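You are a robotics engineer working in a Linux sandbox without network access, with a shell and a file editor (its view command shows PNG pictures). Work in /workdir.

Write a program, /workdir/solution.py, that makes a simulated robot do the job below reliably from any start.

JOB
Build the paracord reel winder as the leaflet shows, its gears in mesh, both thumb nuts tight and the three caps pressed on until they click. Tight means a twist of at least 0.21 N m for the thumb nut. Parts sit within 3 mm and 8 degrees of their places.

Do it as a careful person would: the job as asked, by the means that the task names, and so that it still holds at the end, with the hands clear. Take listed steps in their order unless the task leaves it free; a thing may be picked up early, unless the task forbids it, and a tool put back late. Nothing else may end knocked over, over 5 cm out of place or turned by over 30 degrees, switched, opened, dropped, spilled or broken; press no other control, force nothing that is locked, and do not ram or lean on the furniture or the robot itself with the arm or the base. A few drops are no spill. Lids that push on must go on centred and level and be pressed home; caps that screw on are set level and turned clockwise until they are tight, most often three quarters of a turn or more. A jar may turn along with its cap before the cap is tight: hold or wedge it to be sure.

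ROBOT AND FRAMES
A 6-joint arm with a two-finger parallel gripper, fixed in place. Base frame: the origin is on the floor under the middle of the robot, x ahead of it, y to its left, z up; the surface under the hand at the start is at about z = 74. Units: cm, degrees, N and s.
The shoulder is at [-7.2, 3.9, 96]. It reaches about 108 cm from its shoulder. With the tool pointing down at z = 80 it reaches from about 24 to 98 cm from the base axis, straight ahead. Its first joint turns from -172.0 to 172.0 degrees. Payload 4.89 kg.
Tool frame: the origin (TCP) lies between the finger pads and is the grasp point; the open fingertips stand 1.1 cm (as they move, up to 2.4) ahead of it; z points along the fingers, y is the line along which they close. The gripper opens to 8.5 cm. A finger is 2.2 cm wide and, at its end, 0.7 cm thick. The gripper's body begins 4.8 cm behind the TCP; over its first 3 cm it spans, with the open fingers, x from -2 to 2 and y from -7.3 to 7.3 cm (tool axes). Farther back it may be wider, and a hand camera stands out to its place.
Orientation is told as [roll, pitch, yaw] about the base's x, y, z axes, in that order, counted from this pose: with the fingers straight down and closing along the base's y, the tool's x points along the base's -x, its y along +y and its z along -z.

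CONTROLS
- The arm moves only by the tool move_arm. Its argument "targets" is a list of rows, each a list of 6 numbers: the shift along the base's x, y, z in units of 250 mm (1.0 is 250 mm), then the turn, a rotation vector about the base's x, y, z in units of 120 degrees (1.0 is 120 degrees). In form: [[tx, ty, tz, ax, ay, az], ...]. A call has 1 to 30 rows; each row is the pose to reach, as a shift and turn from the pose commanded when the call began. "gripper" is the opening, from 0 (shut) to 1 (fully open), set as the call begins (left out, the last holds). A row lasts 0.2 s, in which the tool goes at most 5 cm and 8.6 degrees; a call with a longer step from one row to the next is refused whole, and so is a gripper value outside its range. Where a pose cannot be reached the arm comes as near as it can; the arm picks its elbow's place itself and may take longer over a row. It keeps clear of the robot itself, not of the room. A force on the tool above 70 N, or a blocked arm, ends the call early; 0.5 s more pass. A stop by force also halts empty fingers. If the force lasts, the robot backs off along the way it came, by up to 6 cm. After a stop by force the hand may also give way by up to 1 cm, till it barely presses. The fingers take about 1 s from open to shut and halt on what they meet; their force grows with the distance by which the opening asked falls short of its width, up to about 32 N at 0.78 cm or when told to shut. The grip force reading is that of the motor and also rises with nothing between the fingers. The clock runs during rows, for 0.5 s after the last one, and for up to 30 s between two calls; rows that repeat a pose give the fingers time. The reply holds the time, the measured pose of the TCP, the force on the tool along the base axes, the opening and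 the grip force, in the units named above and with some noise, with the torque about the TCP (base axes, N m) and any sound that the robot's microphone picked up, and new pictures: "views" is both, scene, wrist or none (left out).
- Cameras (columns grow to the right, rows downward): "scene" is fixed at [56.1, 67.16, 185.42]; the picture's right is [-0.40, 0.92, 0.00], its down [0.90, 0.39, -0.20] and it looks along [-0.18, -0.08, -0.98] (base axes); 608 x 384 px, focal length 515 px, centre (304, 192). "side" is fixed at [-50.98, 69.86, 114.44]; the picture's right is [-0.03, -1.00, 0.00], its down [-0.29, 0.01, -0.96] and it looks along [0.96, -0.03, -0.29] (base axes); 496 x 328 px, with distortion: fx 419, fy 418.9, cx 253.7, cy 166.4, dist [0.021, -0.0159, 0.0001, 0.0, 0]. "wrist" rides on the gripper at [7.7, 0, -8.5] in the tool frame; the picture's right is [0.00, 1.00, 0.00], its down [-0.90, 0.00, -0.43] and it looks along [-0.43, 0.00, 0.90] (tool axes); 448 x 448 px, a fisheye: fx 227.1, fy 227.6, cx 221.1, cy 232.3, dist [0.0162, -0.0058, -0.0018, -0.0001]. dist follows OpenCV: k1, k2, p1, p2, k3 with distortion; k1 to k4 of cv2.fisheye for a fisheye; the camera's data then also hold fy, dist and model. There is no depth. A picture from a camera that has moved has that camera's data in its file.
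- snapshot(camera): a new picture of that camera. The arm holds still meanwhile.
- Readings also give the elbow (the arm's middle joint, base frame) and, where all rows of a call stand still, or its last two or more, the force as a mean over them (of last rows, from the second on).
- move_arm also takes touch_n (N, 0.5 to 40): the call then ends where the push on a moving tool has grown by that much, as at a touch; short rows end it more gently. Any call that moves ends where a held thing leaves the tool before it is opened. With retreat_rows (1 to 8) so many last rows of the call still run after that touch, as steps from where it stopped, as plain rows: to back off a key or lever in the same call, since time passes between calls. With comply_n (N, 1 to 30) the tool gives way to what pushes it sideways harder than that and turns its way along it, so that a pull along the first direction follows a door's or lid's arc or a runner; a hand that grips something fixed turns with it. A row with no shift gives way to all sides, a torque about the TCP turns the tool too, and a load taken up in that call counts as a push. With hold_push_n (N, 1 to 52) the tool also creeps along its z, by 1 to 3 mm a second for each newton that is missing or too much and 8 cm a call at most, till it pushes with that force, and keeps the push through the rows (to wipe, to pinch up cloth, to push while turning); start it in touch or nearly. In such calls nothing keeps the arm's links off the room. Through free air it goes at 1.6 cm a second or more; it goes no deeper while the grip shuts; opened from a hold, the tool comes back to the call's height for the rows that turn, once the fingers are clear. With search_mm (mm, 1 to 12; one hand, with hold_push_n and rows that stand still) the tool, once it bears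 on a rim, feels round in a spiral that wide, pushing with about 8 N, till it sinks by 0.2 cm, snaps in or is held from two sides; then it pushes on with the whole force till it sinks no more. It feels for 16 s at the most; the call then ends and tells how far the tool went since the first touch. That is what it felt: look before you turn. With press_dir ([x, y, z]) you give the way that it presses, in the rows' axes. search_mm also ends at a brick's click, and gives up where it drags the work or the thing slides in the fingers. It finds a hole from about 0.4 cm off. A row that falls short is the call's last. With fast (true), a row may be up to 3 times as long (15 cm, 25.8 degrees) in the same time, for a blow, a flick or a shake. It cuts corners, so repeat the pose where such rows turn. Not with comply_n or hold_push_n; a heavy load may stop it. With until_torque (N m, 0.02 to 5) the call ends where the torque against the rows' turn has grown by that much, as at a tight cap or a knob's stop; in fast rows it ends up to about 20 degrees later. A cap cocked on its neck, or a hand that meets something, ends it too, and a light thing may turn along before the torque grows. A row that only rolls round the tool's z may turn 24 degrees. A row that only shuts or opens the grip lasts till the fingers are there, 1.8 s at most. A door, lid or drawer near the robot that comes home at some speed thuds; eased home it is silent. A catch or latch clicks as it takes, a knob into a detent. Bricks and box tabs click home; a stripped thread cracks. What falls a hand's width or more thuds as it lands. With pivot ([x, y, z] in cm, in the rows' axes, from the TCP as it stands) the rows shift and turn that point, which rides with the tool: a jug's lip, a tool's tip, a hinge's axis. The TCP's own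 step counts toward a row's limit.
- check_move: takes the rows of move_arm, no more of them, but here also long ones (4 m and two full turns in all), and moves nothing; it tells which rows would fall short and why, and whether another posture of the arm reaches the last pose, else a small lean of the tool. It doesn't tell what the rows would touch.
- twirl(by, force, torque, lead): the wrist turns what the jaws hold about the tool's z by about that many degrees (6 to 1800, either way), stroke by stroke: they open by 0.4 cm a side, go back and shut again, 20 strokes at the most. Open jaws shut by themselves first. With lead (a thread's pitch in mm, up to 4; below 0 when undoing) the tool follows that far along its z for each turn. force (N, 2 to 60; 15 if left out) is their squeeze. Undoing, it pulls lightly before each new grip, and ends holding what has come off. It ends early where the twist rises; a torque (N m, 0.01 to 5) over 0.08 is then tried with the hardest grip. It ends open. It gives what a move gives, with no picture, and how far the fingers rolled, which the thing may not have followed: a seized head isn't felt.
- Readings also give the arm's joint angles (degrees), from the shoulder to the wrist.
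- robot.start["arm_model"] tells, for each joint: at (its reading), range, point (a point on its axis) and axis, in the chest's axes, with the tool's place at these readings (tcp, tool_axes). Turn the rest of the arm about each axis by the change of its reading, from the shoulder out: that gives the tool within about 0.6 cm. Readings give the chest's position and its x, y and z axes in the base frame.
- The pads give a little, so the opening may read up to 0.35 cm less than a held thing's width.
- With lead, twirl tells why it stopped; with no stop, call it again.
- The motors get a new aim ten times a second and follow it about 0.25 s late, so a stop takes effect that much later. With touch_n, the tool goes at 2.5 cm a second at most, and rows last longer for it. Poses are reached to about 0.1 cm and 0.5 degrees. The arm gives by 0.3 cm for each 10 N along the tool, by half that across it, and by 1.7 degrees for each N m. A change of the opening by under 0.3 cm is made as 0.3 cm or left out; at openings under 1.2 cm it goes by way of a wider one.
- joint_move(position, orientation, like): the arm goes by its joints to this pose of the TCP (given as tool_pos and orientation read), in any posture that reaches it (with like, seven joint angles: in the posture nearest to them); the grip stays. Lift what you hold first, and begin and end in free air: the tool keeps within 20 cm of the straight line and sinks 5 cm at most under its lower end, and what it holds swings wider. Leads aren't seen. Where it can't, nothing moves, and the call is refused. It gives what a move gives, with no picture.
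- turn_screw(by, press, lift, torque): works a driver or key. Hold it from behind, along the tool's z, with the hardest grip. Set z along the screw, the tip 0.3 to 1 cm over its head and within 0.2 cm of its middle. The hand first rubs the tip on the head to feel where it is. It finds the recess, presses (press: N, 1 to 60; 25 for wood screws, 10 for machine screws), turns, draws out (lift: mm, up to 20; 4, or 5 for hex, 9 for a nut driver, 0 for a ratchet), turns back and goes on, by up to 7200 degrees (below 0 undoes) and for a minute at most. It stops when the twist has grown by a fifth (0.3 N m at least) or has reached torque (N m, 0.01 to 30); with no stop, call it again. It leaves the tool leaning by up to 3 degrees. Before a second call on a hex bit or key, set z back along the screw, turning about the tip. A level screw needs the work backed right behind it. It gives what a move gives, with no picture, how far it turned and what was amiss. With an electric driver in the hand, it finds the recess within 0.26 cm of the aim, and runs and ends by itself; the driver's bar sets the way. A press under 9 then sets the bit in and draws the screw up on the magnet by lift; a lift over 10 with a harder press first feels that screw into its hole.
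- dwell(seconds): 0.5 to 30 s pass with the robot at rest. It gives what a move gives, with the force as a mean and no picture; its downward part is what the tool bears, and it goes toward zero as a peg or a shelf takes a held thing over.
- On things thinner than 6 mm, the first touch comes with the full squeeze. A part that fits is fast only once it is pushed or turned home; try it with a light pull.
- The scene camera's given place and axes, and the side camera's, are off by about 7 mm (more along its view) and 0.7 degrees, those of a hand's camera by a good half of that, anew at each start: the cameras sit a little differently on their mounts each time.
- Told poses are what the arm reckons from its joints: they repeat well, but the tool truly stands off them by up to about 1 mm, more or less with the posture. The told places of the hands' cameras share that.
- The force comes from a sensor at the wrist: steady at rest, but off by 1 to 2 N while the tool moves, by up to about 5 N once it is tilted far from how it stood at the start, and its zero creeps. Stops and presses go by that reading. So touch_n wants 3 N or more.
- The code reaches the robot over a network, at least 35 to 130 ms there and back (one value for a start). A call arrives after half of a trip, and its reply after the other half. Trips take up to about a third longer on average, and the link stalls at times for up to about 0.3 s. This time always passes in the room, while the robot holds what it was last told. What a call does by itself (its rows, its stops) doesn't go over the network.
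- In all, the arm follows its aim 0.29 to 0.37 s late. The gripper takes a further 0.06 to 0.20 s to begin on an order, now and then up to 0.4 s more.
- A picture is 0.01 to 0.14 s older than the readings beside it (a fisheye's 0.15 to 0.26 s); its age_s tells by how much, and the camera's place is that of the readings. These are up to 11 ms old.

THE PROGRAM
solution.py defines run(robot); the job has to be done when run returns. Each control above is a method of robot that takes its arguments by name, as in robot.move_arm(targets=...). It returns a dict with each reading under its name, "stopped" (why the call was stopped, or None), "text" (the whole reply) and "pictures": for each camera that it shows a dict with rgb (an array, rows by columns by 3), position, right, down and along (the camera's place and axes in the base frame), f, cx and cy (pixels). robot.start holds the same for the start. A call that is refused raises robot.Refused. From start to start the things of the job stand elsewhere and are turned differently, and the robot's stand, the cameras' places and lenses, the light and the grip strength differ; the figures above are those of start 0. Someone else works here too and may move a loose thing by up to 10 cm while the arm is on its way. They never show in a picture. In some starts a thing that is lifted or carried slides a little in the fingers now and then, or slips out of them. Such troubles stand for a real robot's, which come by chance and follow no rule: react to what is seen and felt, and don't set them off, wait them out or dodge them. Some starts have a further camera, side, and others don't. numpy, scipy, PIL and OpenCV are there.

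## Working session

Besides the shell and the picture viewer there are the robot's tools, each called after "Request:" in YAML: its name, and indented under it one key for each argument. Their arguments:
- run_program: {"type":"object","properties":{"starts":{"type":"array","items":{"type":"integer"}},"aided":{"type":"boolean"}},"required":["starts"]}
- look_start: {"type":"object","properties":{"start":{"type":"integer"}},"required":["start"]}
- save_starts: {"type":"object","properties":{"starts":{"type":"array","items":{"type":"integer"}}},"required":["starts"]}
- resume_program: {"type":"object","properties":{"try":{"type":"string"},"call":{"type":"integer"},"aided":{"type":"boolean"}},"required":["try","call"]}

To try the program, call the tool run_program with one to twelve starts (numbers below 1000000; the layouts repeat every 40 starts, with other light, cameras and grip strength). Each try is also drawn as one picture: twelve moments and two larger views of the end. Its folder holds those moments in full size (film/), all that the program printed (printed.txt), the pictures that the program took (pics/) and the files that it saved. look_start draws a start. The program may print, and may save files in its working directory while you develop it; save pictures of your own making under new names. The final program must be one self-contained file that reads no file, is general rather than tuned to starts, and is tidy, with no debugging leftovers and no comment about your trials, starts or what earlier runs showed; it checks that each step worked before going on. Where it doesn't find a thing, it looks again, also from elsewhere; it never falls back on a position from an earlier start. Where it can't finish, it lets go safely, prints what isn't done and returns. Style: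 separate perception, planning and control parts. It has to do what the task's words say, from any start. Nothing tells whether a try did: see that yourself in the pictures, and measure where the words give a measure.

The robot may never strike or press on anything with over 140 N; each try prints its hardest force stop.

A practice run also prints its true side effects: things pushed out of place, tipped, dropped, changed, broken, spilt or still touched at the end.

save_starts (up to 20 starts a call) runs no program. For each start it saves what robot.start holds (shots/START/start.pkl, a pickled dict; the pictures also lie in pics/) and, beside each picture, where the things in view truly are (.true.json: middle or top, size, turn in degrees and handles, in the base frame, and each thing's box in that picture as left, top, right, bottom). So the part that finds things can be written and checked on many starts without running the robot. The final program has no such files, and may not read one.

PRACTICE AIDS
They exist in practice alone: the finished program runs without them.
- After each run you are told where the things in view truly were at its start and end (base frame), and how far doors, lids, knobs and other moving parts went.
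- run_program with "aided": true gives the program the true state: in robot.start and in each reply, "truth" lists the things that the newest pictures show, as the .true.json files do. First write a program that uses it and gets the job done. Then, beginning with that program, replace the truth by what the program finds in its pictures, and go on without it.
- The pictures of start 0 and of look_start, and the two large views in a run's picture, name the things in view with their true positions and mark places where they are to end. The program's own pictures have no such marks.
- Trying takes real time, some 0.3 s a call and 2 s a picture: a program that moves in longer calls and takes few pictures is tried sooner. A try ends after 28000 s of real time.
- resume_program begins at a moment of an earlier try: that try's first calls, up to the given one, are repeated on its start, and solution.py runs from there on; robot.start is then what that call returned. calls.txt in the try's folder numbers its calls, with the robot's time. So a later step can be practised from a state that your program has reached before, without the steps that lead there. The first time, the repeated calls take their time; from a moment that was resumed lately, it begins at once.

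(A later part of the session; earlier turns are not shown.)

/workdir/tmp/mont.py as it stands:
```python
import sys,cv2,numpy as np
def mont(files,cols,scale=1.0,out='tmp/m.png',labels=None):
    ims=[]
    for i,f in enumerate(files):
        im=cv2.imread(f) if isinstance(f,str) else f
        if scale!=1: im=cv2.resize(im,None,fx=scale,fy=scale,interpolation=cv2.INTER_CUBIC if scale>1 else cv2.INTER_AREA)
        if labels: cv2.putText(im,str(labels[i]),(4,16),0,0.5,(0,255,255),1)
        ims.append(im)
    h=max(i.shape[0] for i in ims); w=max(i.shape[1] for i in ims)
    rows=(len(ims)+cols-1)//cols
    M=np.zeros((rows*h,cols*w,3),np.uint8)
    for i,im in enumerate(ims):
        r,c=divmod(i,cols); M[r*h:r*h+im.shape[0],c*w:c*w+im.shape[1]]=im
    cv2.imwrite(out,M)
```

View /workdir/tmp/m.png

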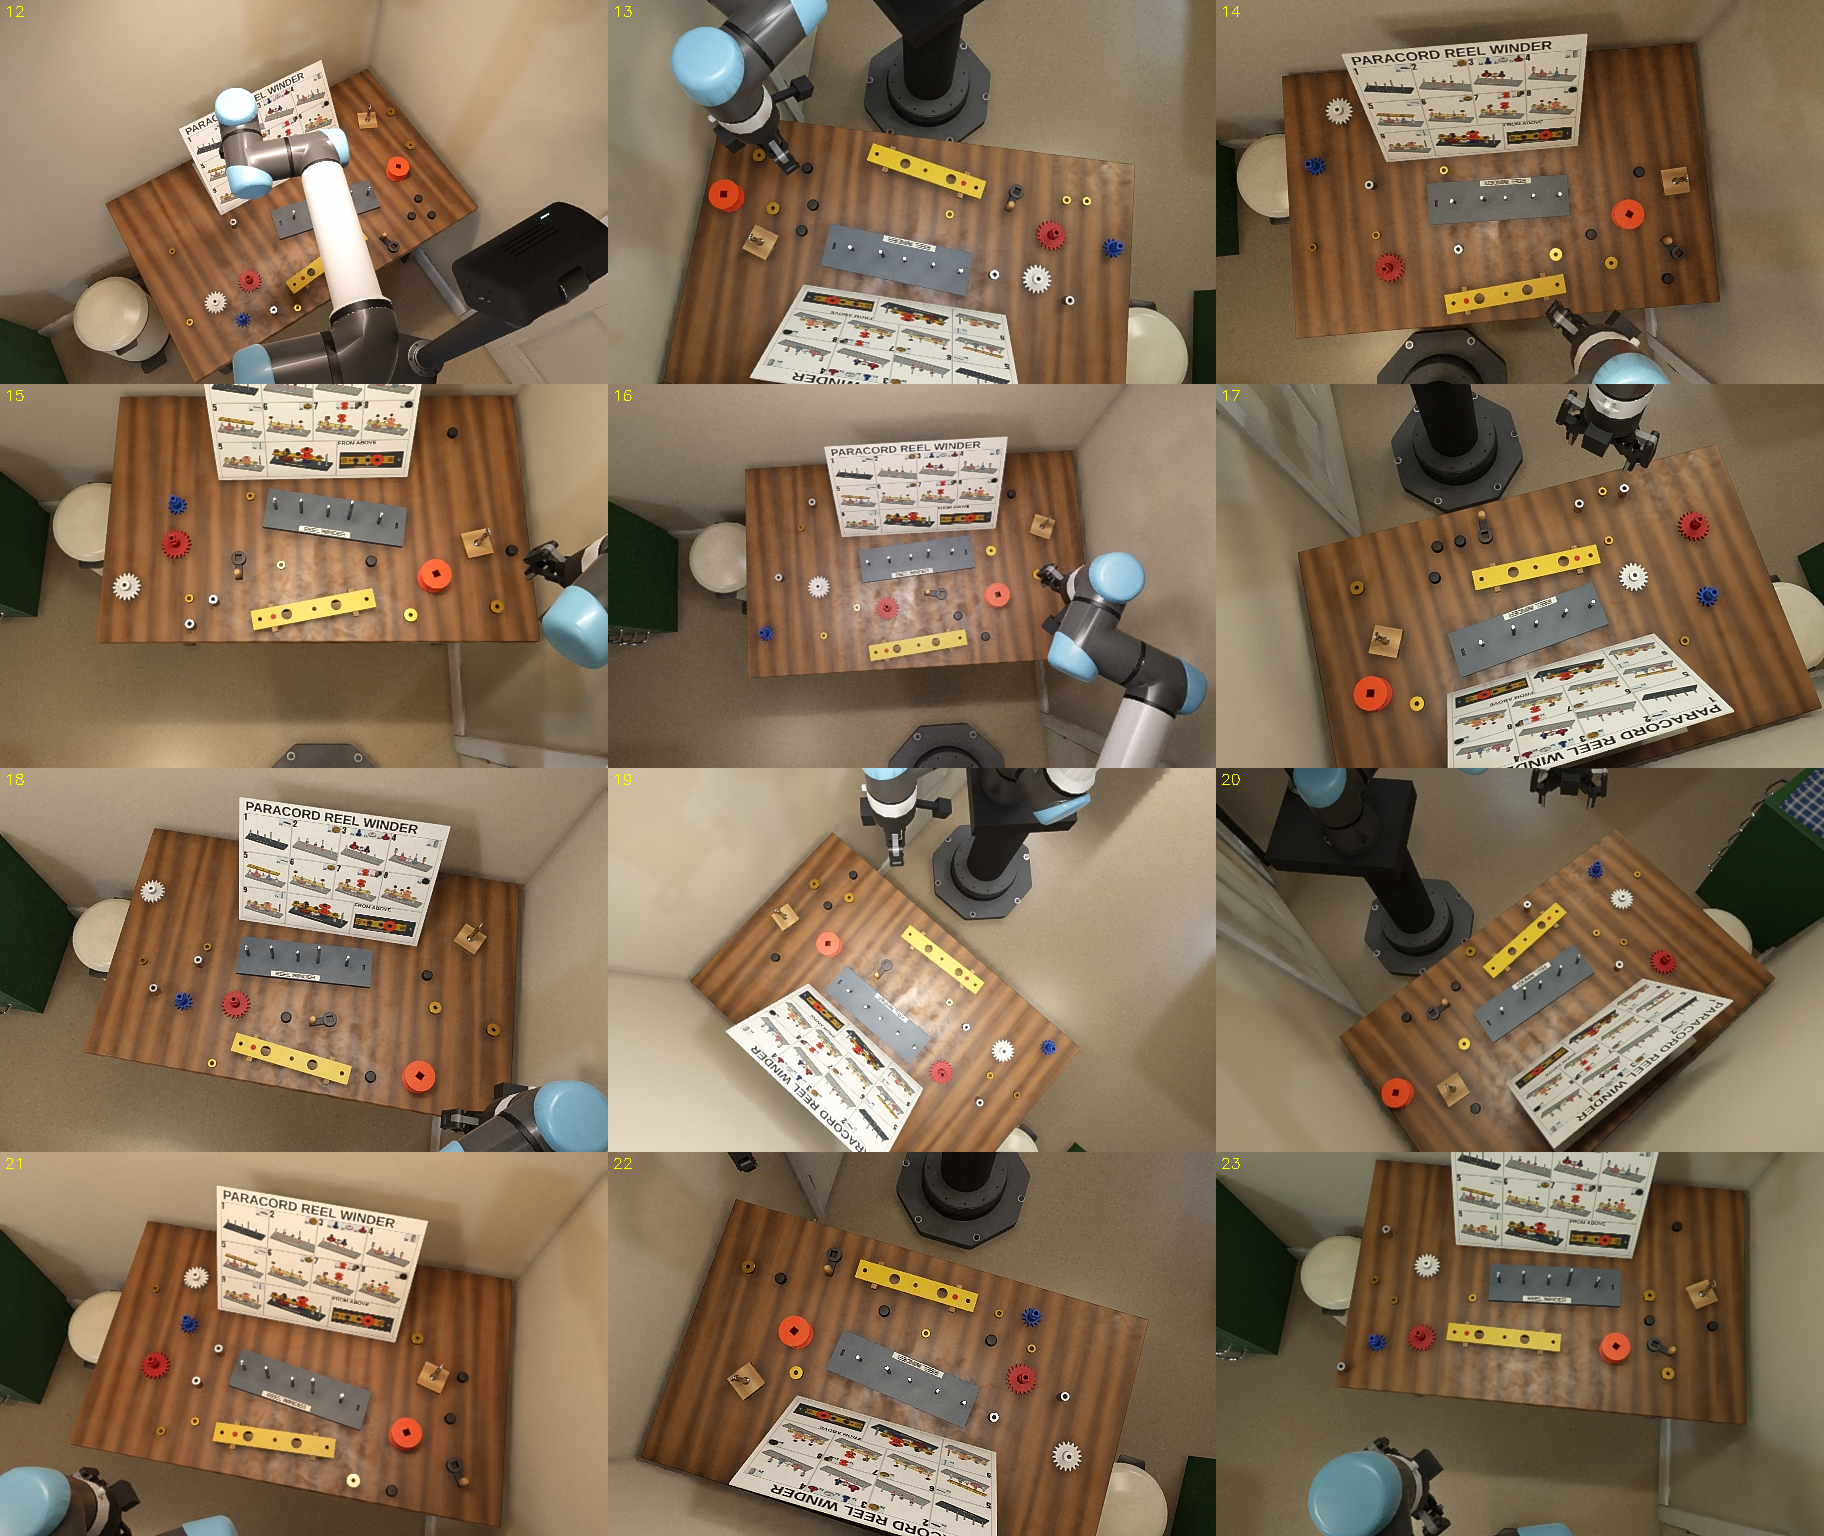

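View /workdir/tmp/m2.png

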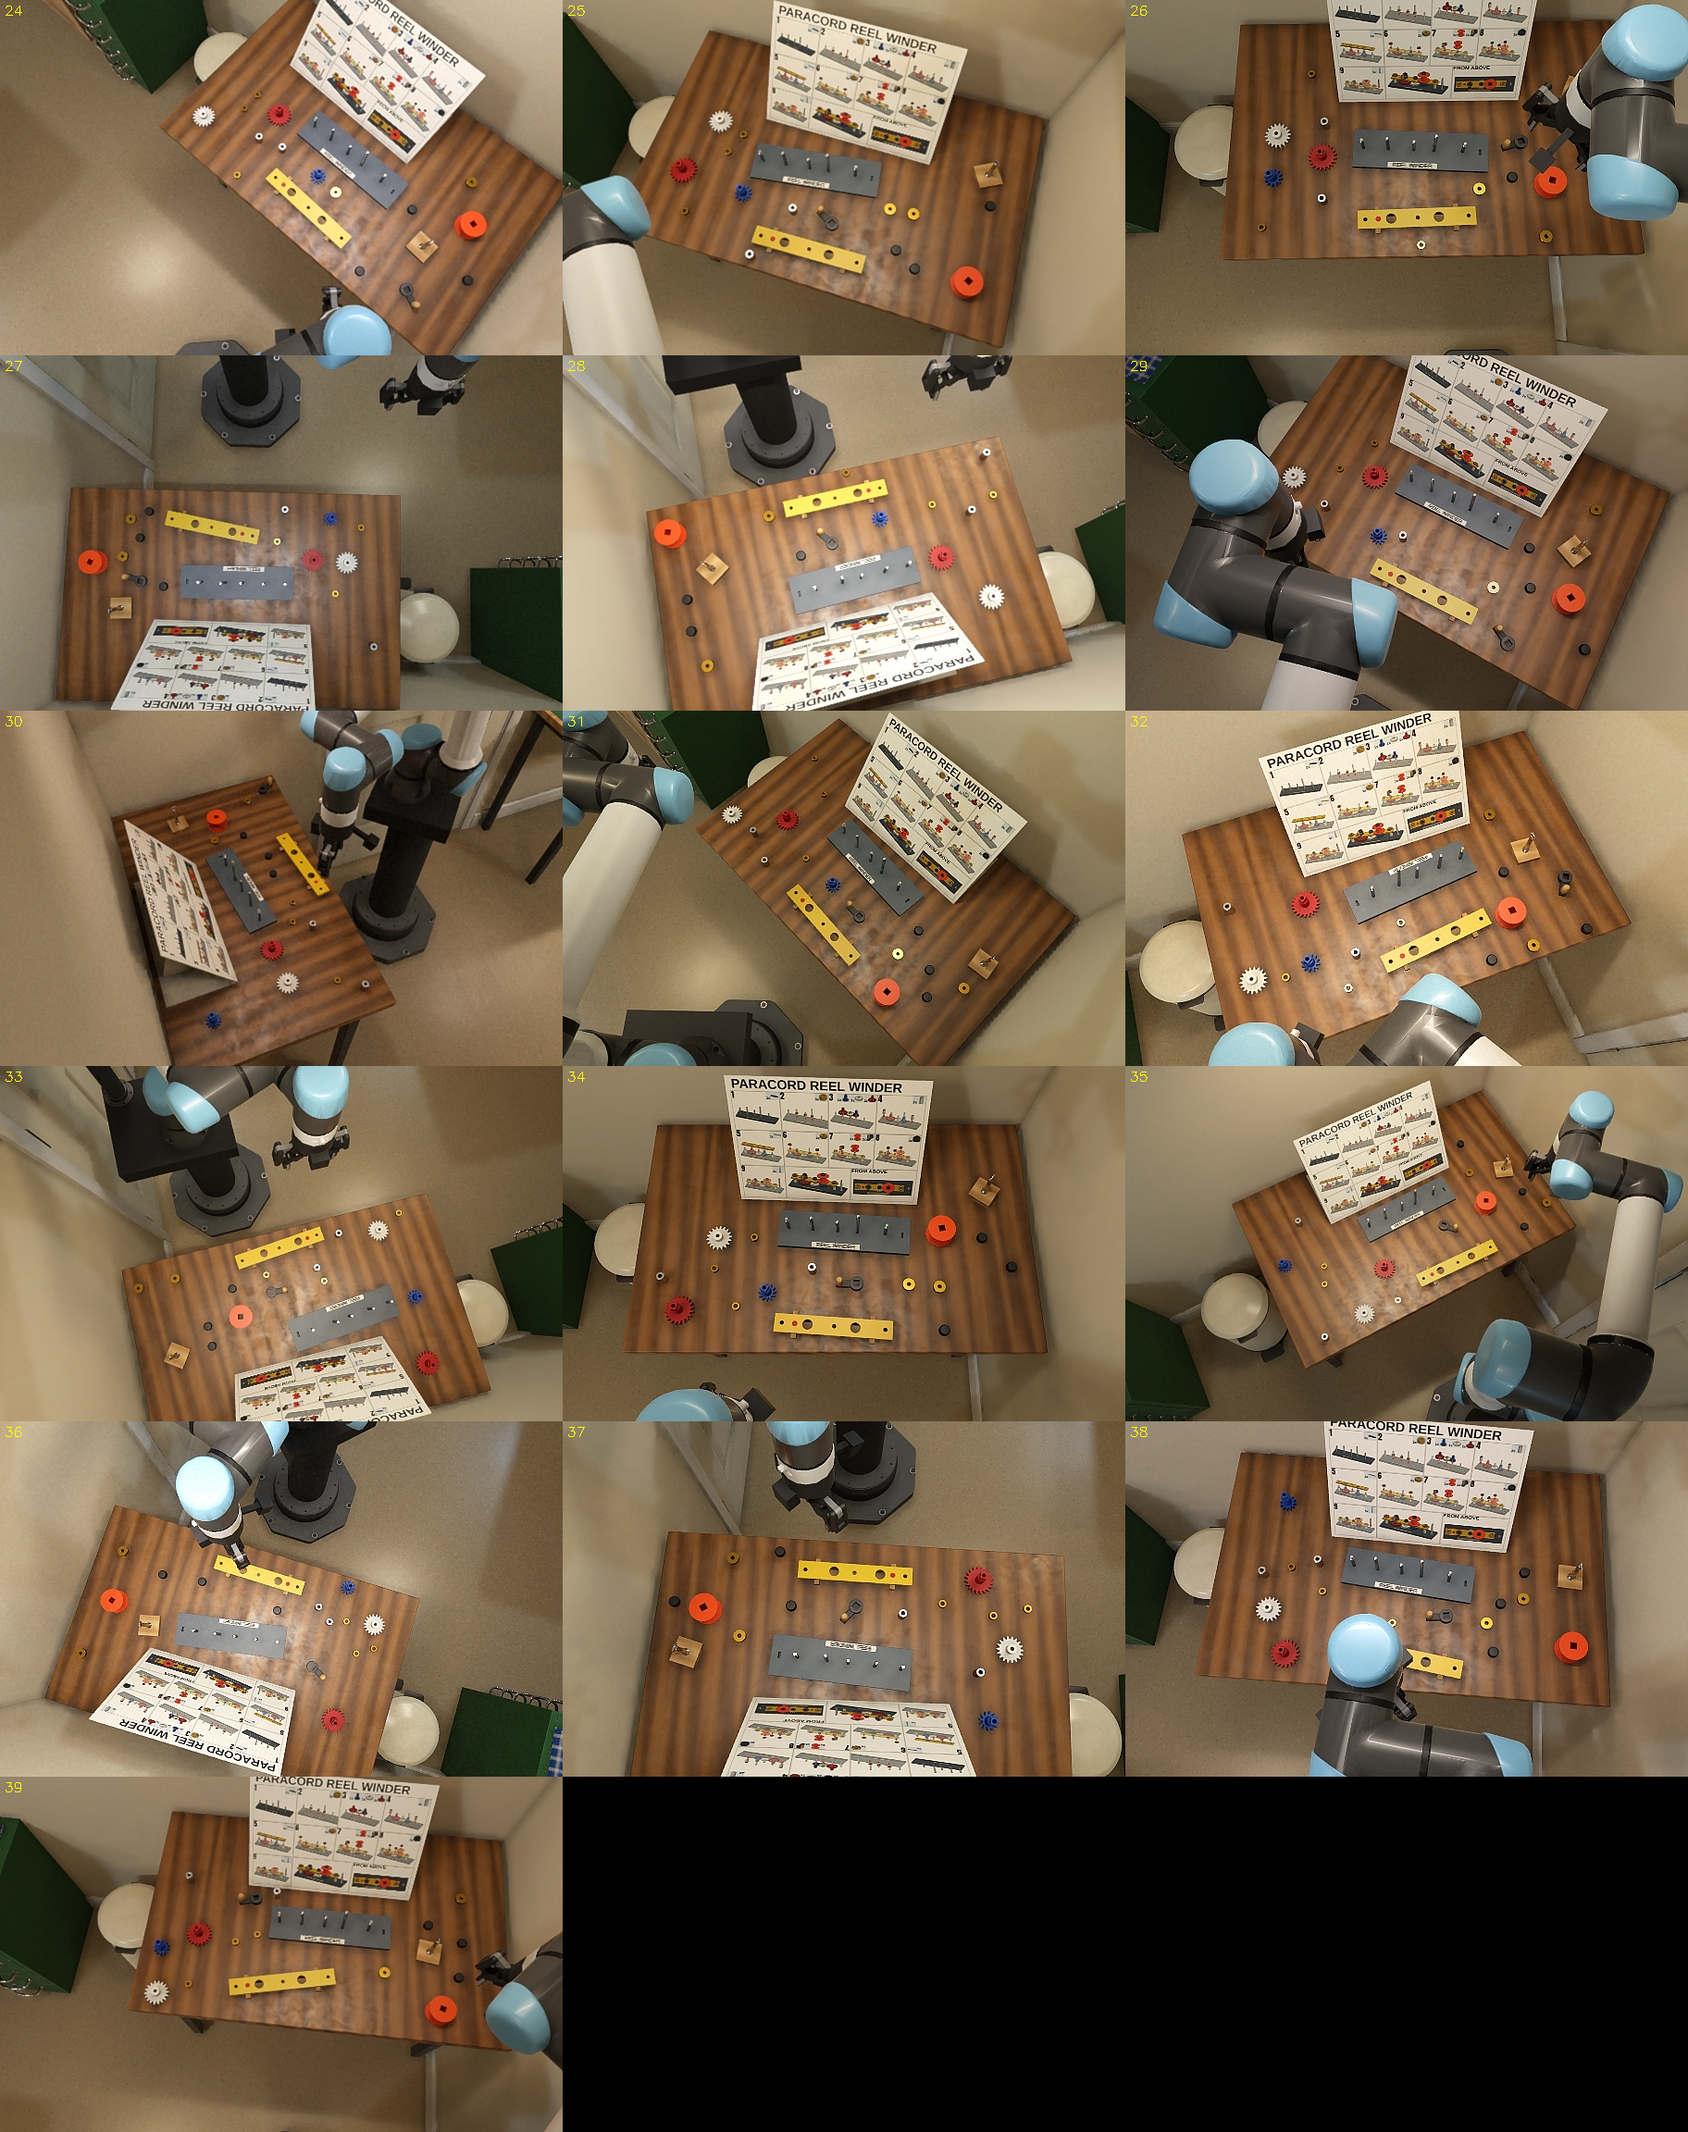

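```bash
cd /workdir; mkdir -p dev; cat > dev/geo.py <<'E'
import numpy as np, cv2, json, pickle
from scipy.spatial.transform import Rotation as Rot
R0=np.diag([-1.,1.,-1.])
def rpy_to_R(o): return Rot.from_euler('xyz',o,degrees=True).as_matrix()@R0
def down_R(yaw): return rpy_to_R([0,0,yaw])
class Cam:
    def __init__(s,p):
        s.pos=np.array(p['position'],float)
        M=np.array([p['right'],p['down'],p['along']],float)
        u,_,vt=np.linalg.svd(M); s.M=u@vt
        s.fx=p['f']; s.fy=p.get('fy',p['f']); s.cx=p['cx']; s.cy=p['cy']
        s.model=p.get('model'); s.dist=np.array(p.get('dist',[0]*5),float)
        s.rgb=p.get('rgb')
    def project(s,P):
        P=np.asarray(P,float); q=(P-s.pos)@s.M.T
        x,y,z=q[...,0],q[...,1],q[...,2]
        if s.model=='fisheye':
            r=np.hypot(x,y); th=np.arctan2(r,z); k=s.dist; t2=th*th
            d=th*(1+t2*(k[0]+t2*(k[1]+t2*(k[2]+t2*k[3]))))/np.maximum(r,1e-9)
            a,b=x*d,y*d
        else:
            a,b=x/z,y/z
            if s.model:
                k1,k2,p1,p2,k3=s.dist; r2=a*a+b*b; g=1+r2*(k1+r2*(k2+r2*k3))
                a,b=a*g+2*p1*a*b+p2*(r2+2*a*a),b*g+p1*(r2+2*b*b)+2*p2*a*b
        return np.stack([s.fx*a+s.cx,s.fy*b+s.cy],-1)
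    def ray(s,uv):
        uv=np.asarray(uv,float); a=(uv[...,0]-s.cx)/s.fx; b=(uv[...,1]-s.cy)/s.fy
        if s.model=='fisheye':
            rd=np.hypot(a,b); th=rd.copy(); k=s.dist
            for _ in range(8):
                t2=th*th; th=rd/(1+t2*(k[0]+t2*(k[1]+t2*(k[2]+t2*k[3]))))
            g=np.sin(th)/np.maximum(rd,1e-9); d=np.stack([a*g,b*g,np.cos(th)],-1)
        else:
            if s.model:
                a0,b0=a,b; k1,k2,p1,p2,k3=s.dist
                for _ in range(8):
                    r2=a*a+b*b; g=1+r2*(k1+r2*(k2+r2*k3)); a,b=a0/g,b0/g
            d=np.stack([a,b,np.ones_like(a)],-1); d/=np.linalg.norm(d,axis=-1,keepdims=True)
        return d@s.M
    def at_z(s,uv,z):
        d=s.ray(uv); return s.pos+d*((z-s.pos[2])/d[...,2])[...,None]
def tri(cams,uvs):
    A=np.zeros((3,3)); b=np.zeros(3)
    for c,uv in zip(cams,uvs):
        d=c.ray(uv); P=np.eye(3)-np.outer(d,d); A+=P; b+=P@c.pos
    return np.linalg.solve(A,b)
def load(png):
    p=json.load(open(png[:-4]+'.json')); p['rgb']=cv2.imread(png)[...,::-1]; return Cam(p)
E
python3 - <<'E'
import sys; sys.path.insert(0,'/workdir/dev')
from geo import *
s=load('/workdir/shots/0/pics/000_scene.png'); d=load('/workdir/shots/0/pics/000_side.png')
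print(s.at_z([637/3,923/3],74),s.at_z([1184/3,702/3],74),tri([s,d],[[1380/3,908/3],[147,98]]),tri([s,d],[[1184/3,702/3],[193,222]]))
print(s.at_z(np.array([[190,568],[1324,146],[1655,839]])/3,74))
import pickle
for i in range(40):
    d=pickle.load(open(f'/workdir/shots/{i}/start.pkl','rb'))
    w=Cam(d['pictures']['wrist']); R=rpy_to_R(d['orientation'])
    print(i,np.round((w.pos-d['tool_pos'])@R,2),np.round(w.M[2]@R,3),w.fx,w.cx,w.cy,w.dist, np.round(d['pictures']['scene']['position']),d['pictures']['scene']['f'],d['joint angles'])
E
```

```text
[66.01476173 50.3768381  74.        ] [36.05103363 79.87717331 74.        ] [ 46.87667196  90.98273641 100.92728809] [36.10791943 80.34471256 74.58370085]
[[ 56.21026876   9.15443768  74.        ]
 [ -8.80052884  73.81207812  74.        ]
 [ 31.70716346 114.17592353  74.        ]]
0 [ 7.69  0.   -8.41] [-0.43  -0.001  0.903] 227.1 221.1 232.3 [ 0.0162 -0.0058 -0.0018 -0.0001] [ 56.  67. 185.] 515.0 [73.7, 13.4, 0.0, 79.3, 92.6, 90.0, 73.8]
1 [ 7.67 -0.01 -8.38] [-0.43  -0.     0.903] 227.1 221.1 232.3 [ 0.0162 -0.0058 -0.0018 -0.0001] [ 59.  17. 185.] 443.9 [58.3, 3.0, 0.0, 97.4, 100.4, 90.0, 58.3]
2 [ 7.68 -0.   -8.41] [-0.43   0.     0.903] 227.1 221.1 232.3 [ 0.0162 -0.0058 -0.0018 -0.0001] [ 30.  81. 182.] 414.4 [3.6, -3.1, 0.0, 109.4, 106.2, 90.1, 3.5]
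3 [ 7.69  0.   -8.39] [-0.429 -0.     0.903] 227.1 221.1 232.3 [ 0.0162 -0.0058 -0.0018 -0.0001] [ 62.  -8. 222.] 520.2 [26.6, 11.5, 0.0, 83.9, 95.4, 90.0, 26.6]
4 [ 7.7   0.01 -8.4 ] [-0.43   0.     0.903] 227.1 221.1 232.3 [ 0.0162 -0.0058 -0.0018 -0.0001] [ 13.  31. 182.] 527.5 [15.2, -10.6, 0.0, 107.1, 96.7, 90.0, 15.2]
5 [ 7.68 -0.01 -8.43] [-0.429  0.002  0.903] 227.1 221.1 232.3 [ 0.0162 -0.0058 -0.0018 -0.0001] [ 37.  28. 183.] 473.8 [15.7, -10.8, 0.0, 112.1, 101.3, 90.0, 15.7]
6 [ 7.71  0.04 -8.43] [-0.43  -0.     0.903] 227.1 221.1 232.3 [ 0.0162 -0.0058 -0.0018 -0.0001] [ 28.  22. 179.] 527.5 [78.0, 11.4, 0.0, 87.8, 99.2, 90.0, 78.0]
7 [ 7.68  0.02 -8.41] [-0.429  0.     0.903] 227.1 221.1 232.3 [ 0.0162 -0.0058 -0.0018 -0.0001] [ 14.  41. 186.] 527.5 [28.3, -15.0, 0.0, 107.2, 92.3, 89.9, 28.1]
8 [ 7.68  0.03 -8.41] [-0.43  -0.001  0.903] 227.1 221.1 232.3 [ 0.0162 -0.0058 -0.0018 -0.0001] [ 85.  16. 190.] 527.5 [-26.9, 8.1, 0.0, 85.8, 93.9, 90.0, -26.9]
9 [ 7.71  0.01 -8.42] [-0.431  0.     0.902] 227.1 221.1 232.3 [ 0.0162 -0.0058 -0.0018 -0.0001] [ 33.  23. 186.] 527.5 [-11.0, -0.1, 0.0, 102.3, 102.2, 90.0, -11.0]
10 [ 7.69  0.01 -8.39] [-0.429  0.     0.903] 227.1 221.1 232.3 [ 0.0162 -0.0058 -0.0018 -0.0001] [ 38.  34. 187.] 527.5 [17.0, -2.4, 0.0, 101.4, 99.1, 89.9, 17.0]
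11 [ 7.68  0.   -8.38] [-0.43  -0.     0.903] 227.1 221.1 232.3 [ 0.0162 -0.0058 -0.0018 -0.0001] [ 53.  68. 185.] 527.5 [49.9, 13.1, 0.0, 90.6, 103.7, 90.0, 49.9]
12 [ 7.71  0.02 -8.4 ] [-0.429 -0.001  0.903] 227.1 221.1 232.3 [ 0.0162 -0.0058 -0.0018 -0.0001] [ 17.   5. 216.] 527.5 [-64.7, 8.4, 0.0, 92.8, 101.3, 90.0, -64.8]
13 [ 7.69  0.01 -8.4 ] [-0.432  0.     0.902] 227.1 221.1 232.3 [ 0.0162 -0.0058 -0.0018 -0.0001] [ 51.  58. 184.] 527.5 [12.4, 5.4, 0.0, 99.7, 105.1, 90.0, 12.5]
14 [ 7.68  0.02 -8.37] [-0.431 -0.     0.902] 227.1 221.1 232.3 [ 0.0162 -0.0058 -0.0018 -0.0001] [ 60.  18. 186.] 509.3 [-14.7, -1.3, 0.0, 94.0, 92.8, 90.0, -14.7]
15 [ 7.66 -0.   -8.43] [-0.429 -0.002  0.903] 227.1 221.1 232.3 [ 0.0162 -0.0058 -0.0018 -0.0001] [ 19.  26. 183.] 525.3 [-1.4, 5.4, 0.0, 99.2, 104.5, 90.0, -1.3]
16 [ 7.7  -0.02 -8.37] [-0.431 -0.002  0.902] 227.1 221.1 232.3 [ 0.0162 -0.0058 -0.0018 -0.0001] [ 28.  42. 216.] 527.5 [15.0, 9.3, 0.0, 85.1, 94.4, 90.1, 15.0]
17 [ 7.67 -0.01 -8.39] [-0.432 -0.001  0.902] 227.1 221.1 232.3 [ 0.0162 -0.0058 -0.0018 -0.0001] [ 67.  65. 179.] 527.5 [55.6, 15.4, 0.0, 85.1, 100.5, 90.0, 55.6]
18 [ 7.67  0.   -8.44] [-0.431  0.     0.902] 227.1 221.1 232.3 [ 0.0162 -0.0058 -0.0018 -0.0001] [ 35.   4. 187.] 527.5 [-50.1, -10.5, 0.0, 112.0, 101.6, 90.0, -50.1]
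19 [ 7.68 -0.03 -8.39] [-0.428 -0.002  0.904] 227.1 221.1 232.3 [ 0.0162 -0.0058 -0.0018 -0.0001] [ 36.  61. 184.] 402.5 [23.6, -12.2, 0.0, 105.5, 93.2, 90.1, 23.4]
20 [ 7.68 -0.03 -8.4 ] [-0.43   0.001  0.903] 227.1 221.1 232.3 [ 0.0162 -0.0058 -0.0018 -0.0001] [ 74.  52. 180.] 446.7 [68.7, 7.6, 0.0, 93.3, 101.0, 90.0, 68.7]
21 [ 7.68  0.   -8.39] [-0.431  0.001  0.902] 227.1 221.1 232.3 [ 0.0162 -0.0058 -0.0018 -0.0001] [ 25.  26. 183.] 511.5 [73.7, -8.0, 0.0, 112.9, 104.8, 90.0, 73.8]
22 [ 7.72 -0.02 -8.41] [-0.431  0.     0.902] 227.1 221.1 232.3 [ 0.0162 -0.0058 -0.0018 -0.0001] [ 55.  67. 184.] 527.5 [6.6, 7.3, 0.0, 83.7, 90.9, 90.0, 6.6]
23 [ 7.68 -0.02 -8.39] [-0.431  0.     0.902] 227.1 221.1 232.3 [ 0.0162 -0.0058 -0.0018 -0.0001] [ 25.  34. 188.] 513.3 [62.1, -12.2, 0.0, 102.9, 90.8, 90.0, 62.1]
24 [ 7.69 -0.01 -8.37] [-0.431  0.001  0.902] 227.1 221.1 232.3 [ 0.0162 -0.0058 -0.0018 -0.0001] [ 29.  31. 183.] 478.9 [23.2, -12.1, 0.0, 118.3, 106.2, 90.0, 23.2]
25 [ 7.7  -0.02 -8.37] [-0.431 -0.     0.902] 227.1 221.1 232.3 [ 0.0162 -0.0058 -0.0018 -0.0001] [ 23.  22. 183.] 527.5 [88.8, 12.1, 0.0, 86.5, 98.6, 90.0, 88.8]
26 [ 7.65 -0.01 -8.41] [-0.43  -0.     0.903] 227.1 221.1 232.3 [ 0.0162 -0.0058 -0.0018 -0.0001] [  7.  41. 180.] 527.5 [36.3, 5.4, 0.0, 88.5, 93.9, 89.9, 36.3]
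27 [ 7.68  0.   -8.38] [-0.43   0.003  0.903] 227.1 221.1 232.3 [ 0.0162 -0.0058 -0.0018 -0.0001] [ 78.  17. 189.] 453.8 [34.3, 9.0, 0.0, 91.2, 100.2, 90.0, 34.3]
28 [ 7.69 -0.01 -8.4 ] [-0.429  0.001  0.903] 227.1 221.1 232.3 [ 0.0162 -0.0058 -0.0018 -0.0001] [ 88.   9. 185.] 500.9 [29.0, 10.0, 0.0, 88.0, 98.0, 90.0, 28.9]
29 [ 7.67  0.02 -8.4 ] [-0.43  -0.001  0.903] 227.1 221.1 232.3 [ 0.0162 -0.0058 -0.0018 -0.0001] [ 27.  22. 180.] 503.5 [60.1, -7.5, 0.0, 101.0, 93.5, 90.0, 60.2]
30 [ 7.71 -0.03 -8.42] [-0.431 -0.001  0.902] 227.1 221.1 232.3 [ 0.0162 -0.0058 -0.0018 -0.0001] [ -4. 126. 193.] 518.0 [68.9, 10.6, 0.0, 93.8, 104.4, 90.0, 68.9]
31 [ 7.67  0.   -8.39] [-0.432  0.001  0.902] 227.1 221.1 232.3 [ 0.0162 -0.0058 -0.0018 -0.0001] [ 39.   7. 183.] 454.9 [82.8, 1.9, 0.0, 100.1, 102.0, 90.0, 82.8]
32 [ 7.65  0.01 -8.41] [-0.431 -0.001  0.902] 227.1 221.1 232.3 [ 0.0162 -0.0058 -0.0018 -0.0001] [ 11.  37. 180.] 527.5 [73.6, -0.4, 0.0, 105.3, 104.9, 90.0, 73.7]
33 [ 7.68  0.   -8.38] [-0.43  -0.002  0.903] 227.1 221.1 232.3 [ 0.0162 -0.0058 -0.0018 -0.0001] [ 66.  14. 192.] 452.4 [21.9, -15.0, 0.0, 105.0, 90.0, 90.0, 21.9]
34 [ 7.67  0.02 -8.42] [-0.43   0.     0.903] 227.1 221.1 232.3 [ 0.0162 -0.0058 -0.0018 -0.0001] [ 29.  31. 180.] 527.5 [51.9, -14.1, 0.0, 107.0, 92.9, 90.0, 51.9]
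35 [ 7.68  0.   -8.4 ] [-0.432 -0.     0.902] 227.1 221.1 232.3 [ 0.0162 -0.0058 -0.0018 -0.0001] [ -7.  28. 214.] 527.5 [-2.0, -0.8, 0.0, 97.2, 96.3, 90.0, -1.9]
36 [ 7.69  0.   -8.41] [-0.429  0.     0.903] 227.1 221.1 232.3 [ 0.0162 -0.0058 -0.0018 -0.0001] [ 43.  56. 189.] 439.6 [26.8, -2.2, 0.0, 101.4, 99.2, 90.1, 26.8]
37 [ 7.7   0.01 -8.38] [-0.431  0.002  0.903] 227.1 221.1 232.3 [ 0.0162 -0.0058 -0.0018 -0.0001] [ 66.  68. 181.] 527.5 [29.6, 10.7, 0.0, 89.7, 100.3, 90.0, 29.5]
38 [ 7.7  -0.01 -8.4 ] [-0.431  0.     0.902] 227.1 221.1 232.3 [ 0.0162 -0.0058 -0.0018 -0.0001] [ 31.  31. 182.] 527.5 [40.3, 0.3, 0.0, 103.7, 103.9, 90.0, 40.2]
39 [ 7.69  0.02 -8.4 ] [-0.431 -0.002  0.902] 227.1 221.1 232.3 [ 0.0162 -0.0058 -0.0018 -0.0001] [ 11.  23. 184.] 507.9 [2.3, 0.5, 0.0, 103.2, 103.7, 89.8, 2.3]
```

Request:
look_start:
  start: 6

```text
time_s: 0.0
tool_pos: [4.77, 58.62, 107.15]
orientation: [0.0, 0.0, 0.0]
force: [0.0, 0.0, 0.0]
wrist_torque: [0.0, 0.0, 0.0]
grip_width: 8.52
grip_force: 0.0
joint angles: [78.0, 11.4, 0.0, 87.8, 99.2, 90.0, 78.0]
elbow: [7.11, 8.39, 137.71]
chest position: [-0.01, 0.01, 96.01]
chest axes: [[1.0, -0.0002, 0.0], [0.0002, 1.0, 0.0], [0.0, 0.0, 1.0]]
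pictures: runs/003_start6/pics/000_scene.png, runs/003_start6/pics/000_wrist.png, runs/003_start6/pics/000_side.png
```

View /workdir/runs/003_start6/pics/000_scene.png

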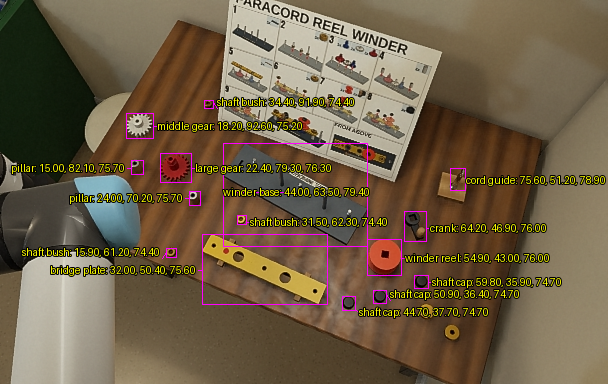

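```bash
cd /workdir; cat > dev/armlib.py <<'E'
import numpy as np, cv2, json, pickle
from scipy.spatial.transform import Rotation as Rot
class Arm:
    def __init__(s,robot):
        s.r=robot; s.last=robot.start; s.sync()
    def sync(s):
        s.p=np.array(s.last['tool_pos'],float); s.R=rpy_to_R(s.last['orientation'])
    def go(s,p,R=None,step=4.5,rstep=8,hold=1,**kw):
        p=np.array(p,float); R=s.R if R is None else R
        while True:
            d=p-s.p; w=Rot.from_matrix(R@s.R.T).as_rotvec(degrees=True)
            n=max(1,int(np.ceil(np.linalg.norm(d)/step)),int(np.ceil(np.linalg.norm(w)/rstep)))
            m=min(n,30-hold)
            rows=[list(d*(i+1)/n/25)+list(w*(i+1)/n/120) for i in range(m)]
            k=dict(kw)
            if m<n: k.pop('views',None)
            else: rows+= [rows[-1]]*hold
            s.last=s.r.move_arm(targets=[[float(x) for x in r] for r in rows],**k)
            if s.last['stopped']:
                s.sync(); return s.last
            s.p=s.p+d*m/n; s.R=Rot.from_rotvec(w*m/n,degrees=True).as_matrix()@s.R
            if m==n: return s.last
E
cat > dev/ex1.py <<'E'
def run(robot):
    a=Arm(robot)
    print(robot.start.get('truth'))
    BL=np.array([36.05,79.9,74]); BR=np.array([66.0,50.4,74]); up=np.array([10.85,11.1,27.])
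    def cam_at(c,R): return c-R@np.array([7.7,0,-8.4])
    Rt=rpy_to_R([0,-25,45])
    look=Rt@np.array([-0.43,0,0.903])
    a.go([30,50,112],Rt)
    for v,dist in ((0.75,15),(0.47,16),(0.2,21)):
        for u in (0.15,0.38,0.62,0.85):
            P=BL+(BR-BL)*u+up*v
            r=a.go(cam_at(P-look*dist,Rt),Rt,hold=2,views='wrist')
            print(r['text'])
    a.go([40,55,105],down_R(45))
    for P,h in (([41.9,59.9,75],20),([22.3,80.9,75],13),([18.1,71.4,75],13),([25.9,96.1,75],13),([19.5,62.8,75],12),([20.3,52.8,75],15),([44.5,41.8,75],13),([63.1,43.4,75],13),([74.5,40.7,77],15),([54,42.2,75],12)):
        R=down_R(45); look=R@np.array([-0.43,0,0.903])
        p=cam_at(np.array(P)-look*(h+2),R)
        a.go([a.p[0],a.p[1],95],R); a.go([p[0],p[1],95],R)
        r=a.go(p,R,hold=2,views='wrist'); print(P,r['tool_pos'],r['stopped'])
    print(r.get('truth'))
    a.go([a.p[0],a.p[1],100],R)
E
cat dev/geo.py dev/armlib.py dev/ex1.py > solution.py
```

```text
(no output)
```

Request:
run_program:
  starts: [0]
  aided: true

```text
start 0: the program ran to its end; ended at 81 s after 45 calls; force stops 0; side effects: none; picture: runs/004_start0/film.png
truly, at the start (base frame, cm): winder base middle [41.9, 59.9, 79.4], turned -45.0 degrees; shaft bush middle [19.5, 62.8, 74.4], turned -129.0 degrees; large gear middle [22.3, 80.9, 76.3], turned 123.0 degrees; shaft bush middle [34.0, 84.8, 74.4], turned 54.0 degrees; middle gear middle [25.9, 96.1, 75.2], turned -149.0 degrees; shaft bush middle [15.1, 92.2, 74.4], turned 92.0 degrees; small gear middle [18.1, 71.4, 76.3], turned 90.0 degrees; pillar middle [7.2, 72.3, 75.7], turned 28.0 degrees; pillar middle [30.8, 77.6, 75.7], turned -57.0 degrees; bridge plate middle [20.3, 52.8, 75.6], turned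 -43.0 degrees; crank middle [44.5, 41.8, 76.0], turned 15.0 degrees; winder reel middle [63.1, 43.4, 76.0], turned 136.0 degrees; cord guide middle [74.5, 40.7, 78.9], turned -38.0 degrees; shaft cap middle [54.0, 42.2, 74.7], turned 172.0 degrees; shaft cap middle [63.6, 30.5, 74.7], turned 118.0 degrees; shaft cap middle [37.8, 36.6, 74.7], turned -146.0 degrees
truly, at the end (base frame, cm): winder base middle [41.9, 59.9, 79.4], turned -45.0 degrees; shaft bush middle [19.5, 62.8, 74.4], turned -129.0 degrees; large gear middle [22.3, 80.9, 76.3], turned 123.0 degrees; shaft bush middle [34.0, 84.8, 74.4], turned 54.0 degrees; middle gear middle [25.9, 96.1, 75.2], turned -149.0 degrees; shaft bush middle [15.1, 92.2, 74.4], turned 92.0 degrees; small gear middle [18.1, 71.4, 76.3], turned 90.0 degrees; pillar middle [7.2, 72.3, 75.7], turned 28.0 degrees; pillar middle [30.8, 77.6, 75.7], turned -57.0 degrees; bridge plate middle [20.3, 52.8, 75.6], turned -43.0 degrees; crank middle [44.5, 41.8, 76.0], turned 15.0 degrees; winder reel middle [63.1, 43.4, 76.0], turned 136.0 degrees; cord guide middle [74.5, 40.7, 78.9], turned -38.0 degrees; shaft cap middle [54.0, 42.2, 74.7], turned 172.0 degrees; shaft cap middle [63.6, 30.5, 74.7], turned 118.0 degrees; shaft cap middle [37.8, 36.6, 74.7], turned -146.0 degrees
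.24, 80.16] None
[25.9, 96.1, 75] [23.83, 87.58, 80.14] None
[19.5, 62.8, 75] [17.74, 54.62, 79.21] None
[20.3, 52.8, 75] [17.62, 43.7, 81.91] None
[44.5, 41.8, 75] [42.42, 33.25, 80.11] None
[63.1, 43.4, 75] [61.07, 34.93, 80.13] None
[74.5, 40.7, 77] [66.63, 36.26, 92.3] stopped in row 3: the arm was blocked; the commanded pose is now the measured one
[54, 42.2, 75] [55.12, 43.39, 79.21] None
[{'name': 'winder base', 'centre': [41.9, 59.9, 79.4], 'size': [30.5, 9.0, 10.9], 'yaw': -45.0, 'tilt': 0, 'foot_top_z': [74.0, 84.9]}, {'name': 'shaft bush', 'centre': [19.5, 62.8, 74.4], 'size': [1.8, 1.8, 0.9], 'yaw': -129.0, 'tilt': 0, 'foot_top_z': [74.0, 74.9]}, {'name': 'large gear', 'centre': [22.3, 80.9, 76.3], 'size': [6.5, 6.5, 4.7], 'yaw': 123.0, 'tilt': 0, 'foot_top_z': [74.0, 78.7]}, {'name': 'shaft bush', 'centre': [34.0, 84.8, 74.4], 'size': [1.8, 1.8, 0.9], 'yaw': 54.0, 'tilt': 0, 'foot_top_z': [74.0, 74.9]}, {'name': 'middle gear', 'centre': [25.9, 96.1, 75.2], 'size': [5.9, 5.9, 2.4], 'yaw': -149.0, 'tilt': 0, 'foot_top_z': [74.0, 76.4]}, {'name': 'shaft bush', 'centre': [15.1, 92.2, 74.4], 'size': [1.8, 1.8, 0.9], 'yaw': 92.0, 'tilt': 0, 'foot_top_z': [74.0, 74.9]}, {'name': 'small gear', 'centre': [18.1, 71.4, 76.3], 'size': [4.1, 4.1, 4.7], 'yaw': 90.0, 'tilt': 0, 'foot_top_z': [74.0, 78.7]}, {'name': 'pillar', 'centre': [7.2, 72.3, 75.7], 'size': [1.8, 1.8, 3.4], 'yaw': 28.0, 'tilt': 0, 'foot_top_z': [74.0, 77.4]}, {'name': 'pillar', 'centre': [30.8, 77.6, 75.7], 'size': [1.8, 1.8, 3.4], 'yaw': -57.0, 'tilt': 0, 'foot_top_z': [74.0, 77.4]}, {'name': 'bridge plate', 'centre': [20.3, 52.8, 75.6], 'size': [25.6, 4.0, 0.8], 'yaw': -43.0, 'tilt': 0, 'foot_top_z': [75.2, 76.0]}, {'name': 'crank', 'centre': [44.5, 41.8, 76.0], 'size': [6.2, 3.1, 4.0], 'yaw': 15.0,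 'tilt': 0, 'foot_top_z': [74.0, 78.0]}, {'name': 'winder reel', 'centre': [63.1, 43.4, 76.0], 'size': [6.2, 6.2, 4.1], 'yaw': 136.0, 'tilt': 0, 'foot_top_z': [74.0, 78.1]}, {'name': 'cord guide', 'centre': [74.5, 40.7, 78.9], 'size': [1.6, 1.9, 8.9], 'yaw': -38.0, 'tilt': 0, 'foot_top_z': [74.5, 83.4]}, {'name': 'shaft cap', 'centre': [54.0, 42.2, 74.7], 'size': [2.4, 2.4, 1.4], 'yaw': 172.0, 'tilt': 0, 'foot_top_z': [74.0, 75.4]}, {'name': 'shaft cap', 'centre': [63.6, 30.5, 74.7], 'size': [2.4, 2.4, 1.4], 'yaw': 118.0, 'tilt': 0, 'foot_top_z': [74.0, 75.4]}, {'name': 'shaft cap', 'centre': [37.8, 36.6, 74.7], 'size': [2.4, 2.4, 1.4], 'yaw': -146.0, 'tilt': 0, 'foot_top_z': [74.0, 75.4]}]
```

```bash
cd /workdir; ls runs/004_start0 runs/004_start0/pics | head -80; cat runs/004_start0/calls.txt | cut -c1-200 | head -20; sed -n 2,30p runs/004_start0/printed.txt | cut -c1-250; python3 -c "
import sys,glob; sys.path.insert(0,'tmp')
from mont import *
f=sorted(glob.glob('runs/004_start0/pics/*wrist.png'))
print(f)
mont(f[:12],4,1,'tmp/m.png')
mont(f[12:],4,1,'tmp/m2.png')
"
```

```text
runs/004_start0:
calls.txt
film
film.png
pics
printed.txt
solution.py

runs/004_start0/pics:
000_scene.json
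000_scene.png
000_side.json
000_side.png
000_wrist.json
000_wrist.png
002_wrist.json
002_wrist.png
004_wrist.json
004_wrist.png
005_wrist.json
005_wrist.png
006_wrist.json
006_wrist.png
008_wrist.json
008_wrist.png
009_wrist.json
009_wrist.png
010_wrist.json
010_wrist.png
012_wrist.json
012_wrist.png
013_wrist.json
013_wrist.png
014_wrist.json
014_wrist.png
016_wrist.json
016_wrist.png
017_wrist.json
017_wrist.png
022_wrist.json
022_wrist.png
026_wrist.json
026_wrist.png
030_wrist.json
030_wrist.png
034_wrist.json
034_wrist.png
038_wrist.json
038_wrist.png
042_wrist.json
042_wrist.png
046_wrist.json
046_wrist.png
050_wrist.json
050_wrist.png
054_wrist.json
054_wrist.png
057_wrist.json
057_wrist.png
1 2.3 s move_arm
2 5.2 s move_arm
3 6.9 s move_arm
4 8.6 s move_arm
5 10.3 s move_arm
6 12.8 s move_arm
7 14.5 s move_arm
8 16.2 s move_arm
9 17.9 s move_arm
10 20.4 s move_arm
11 22.2 s move_arm
12 23.9 s move_arm
13 25.6 s move_arm
14 27.7 s move_arm
15 29.2 s move_arm
16 30.3 s move_arm
17 31.8 s move_arm
18 33.1 s move_arm
19 35.4 s move_arm
20 37.3 s move_arm
time_s: 5.2
tool_pos: [47.86, 83.05, 99.37]
orientation: [-0.1, -25.1, 44.9]
force: [0.3, -0.5, 0.5]
mean force: [0.54, 0.62, 0.13]
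wrist_torque: [0.06, 0.03, -0.01]
grip_width: 8.53
grip_force: 0.1
joint angles: [56.3, 53.5, 0.0, 42.6, 120.8, 94.9, 10.3]
elbow: [24.4, 28.8, 121.31]
joints allow a turn about the tool's z of: [160.0, -180.0]
chest position: [0.0, 0.01, 96.01]
chest axes: [[1.0, 0.0, 0.0], [0.0, 1.0, 0.0], [0.0, 0.0, 1.0]]
time_s: 6.9
tool_pos: [54.8, 76.25, 99.46]
orientation: [-0.1, -25.2, 44.9]
force: [-0.2, 0.3, -0.2]
mean force: [-0.15, -0.19, -0.07]
wrist_torque: [-0.03, -0.05, -0.07]
grip_width: 8.53
grip_force: 0.0
joint angles: [49.4, 48.4, 0.0, 52.0, 125.5, 92.0, 4.1]
elbow: [26.2, 24.59, 124.23]
joints allow a turn about the tool's z of: [170.0, -180.0]
chest position: [0.0, 0.01, 96.01]
chest axes: [[1.0, -0.0001, 0.0], [0.0001, 1.0, 0.0], [0.0, 0.0, 1.0]]
time_s: 8.6
tool_pos: [62.01, 69.15, 99.41]
orientation: [-0.1, -25.2, 44.9]
['runs/004_start0/pics/000_wrist.png', 'runs/004_start0/pics/002_wrist.png', 'runs/004_start0/pics/004_wrist.png', 'runs/004_start0/pics/005_wrist.png', 'runs/004_start0/pics/006_wrist.png', 'runs/004_start0/pics/008_wrist.png', 'runs/004_start0/pics/009_wrist.png', 'runs/004_start0/pics/010_wrist.png', 'runs/004_start0/pics/012_wrist.png', 'runs/004_start0/pics/013_wrist.png', 'runs/004_start0/pics/014_wrist.png', 'runs/004_start0/pics/016_wrist.png', 'runs/004_start0/pics/017_wrist.png', 'runs/004_start0/pics/022_wrist.png', 'runs/004_start0/pics/026_wrist.png', 'runs/004_start0/pics/030_wrist.png', 'runs/004_start0/pics/034_wrist.png', 'runs/004_start0/pics/038_wrist.png', 'runs/004_start0/pics/042_wrist.png', 'runs/004_start0/pics/046_wrist.png', 'runs/004_start0/pics/050_wrist.png', 'runs/004_start0/pics/054_wrist.png', 'runs/004_start0/pics/057_wrist.png']
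```

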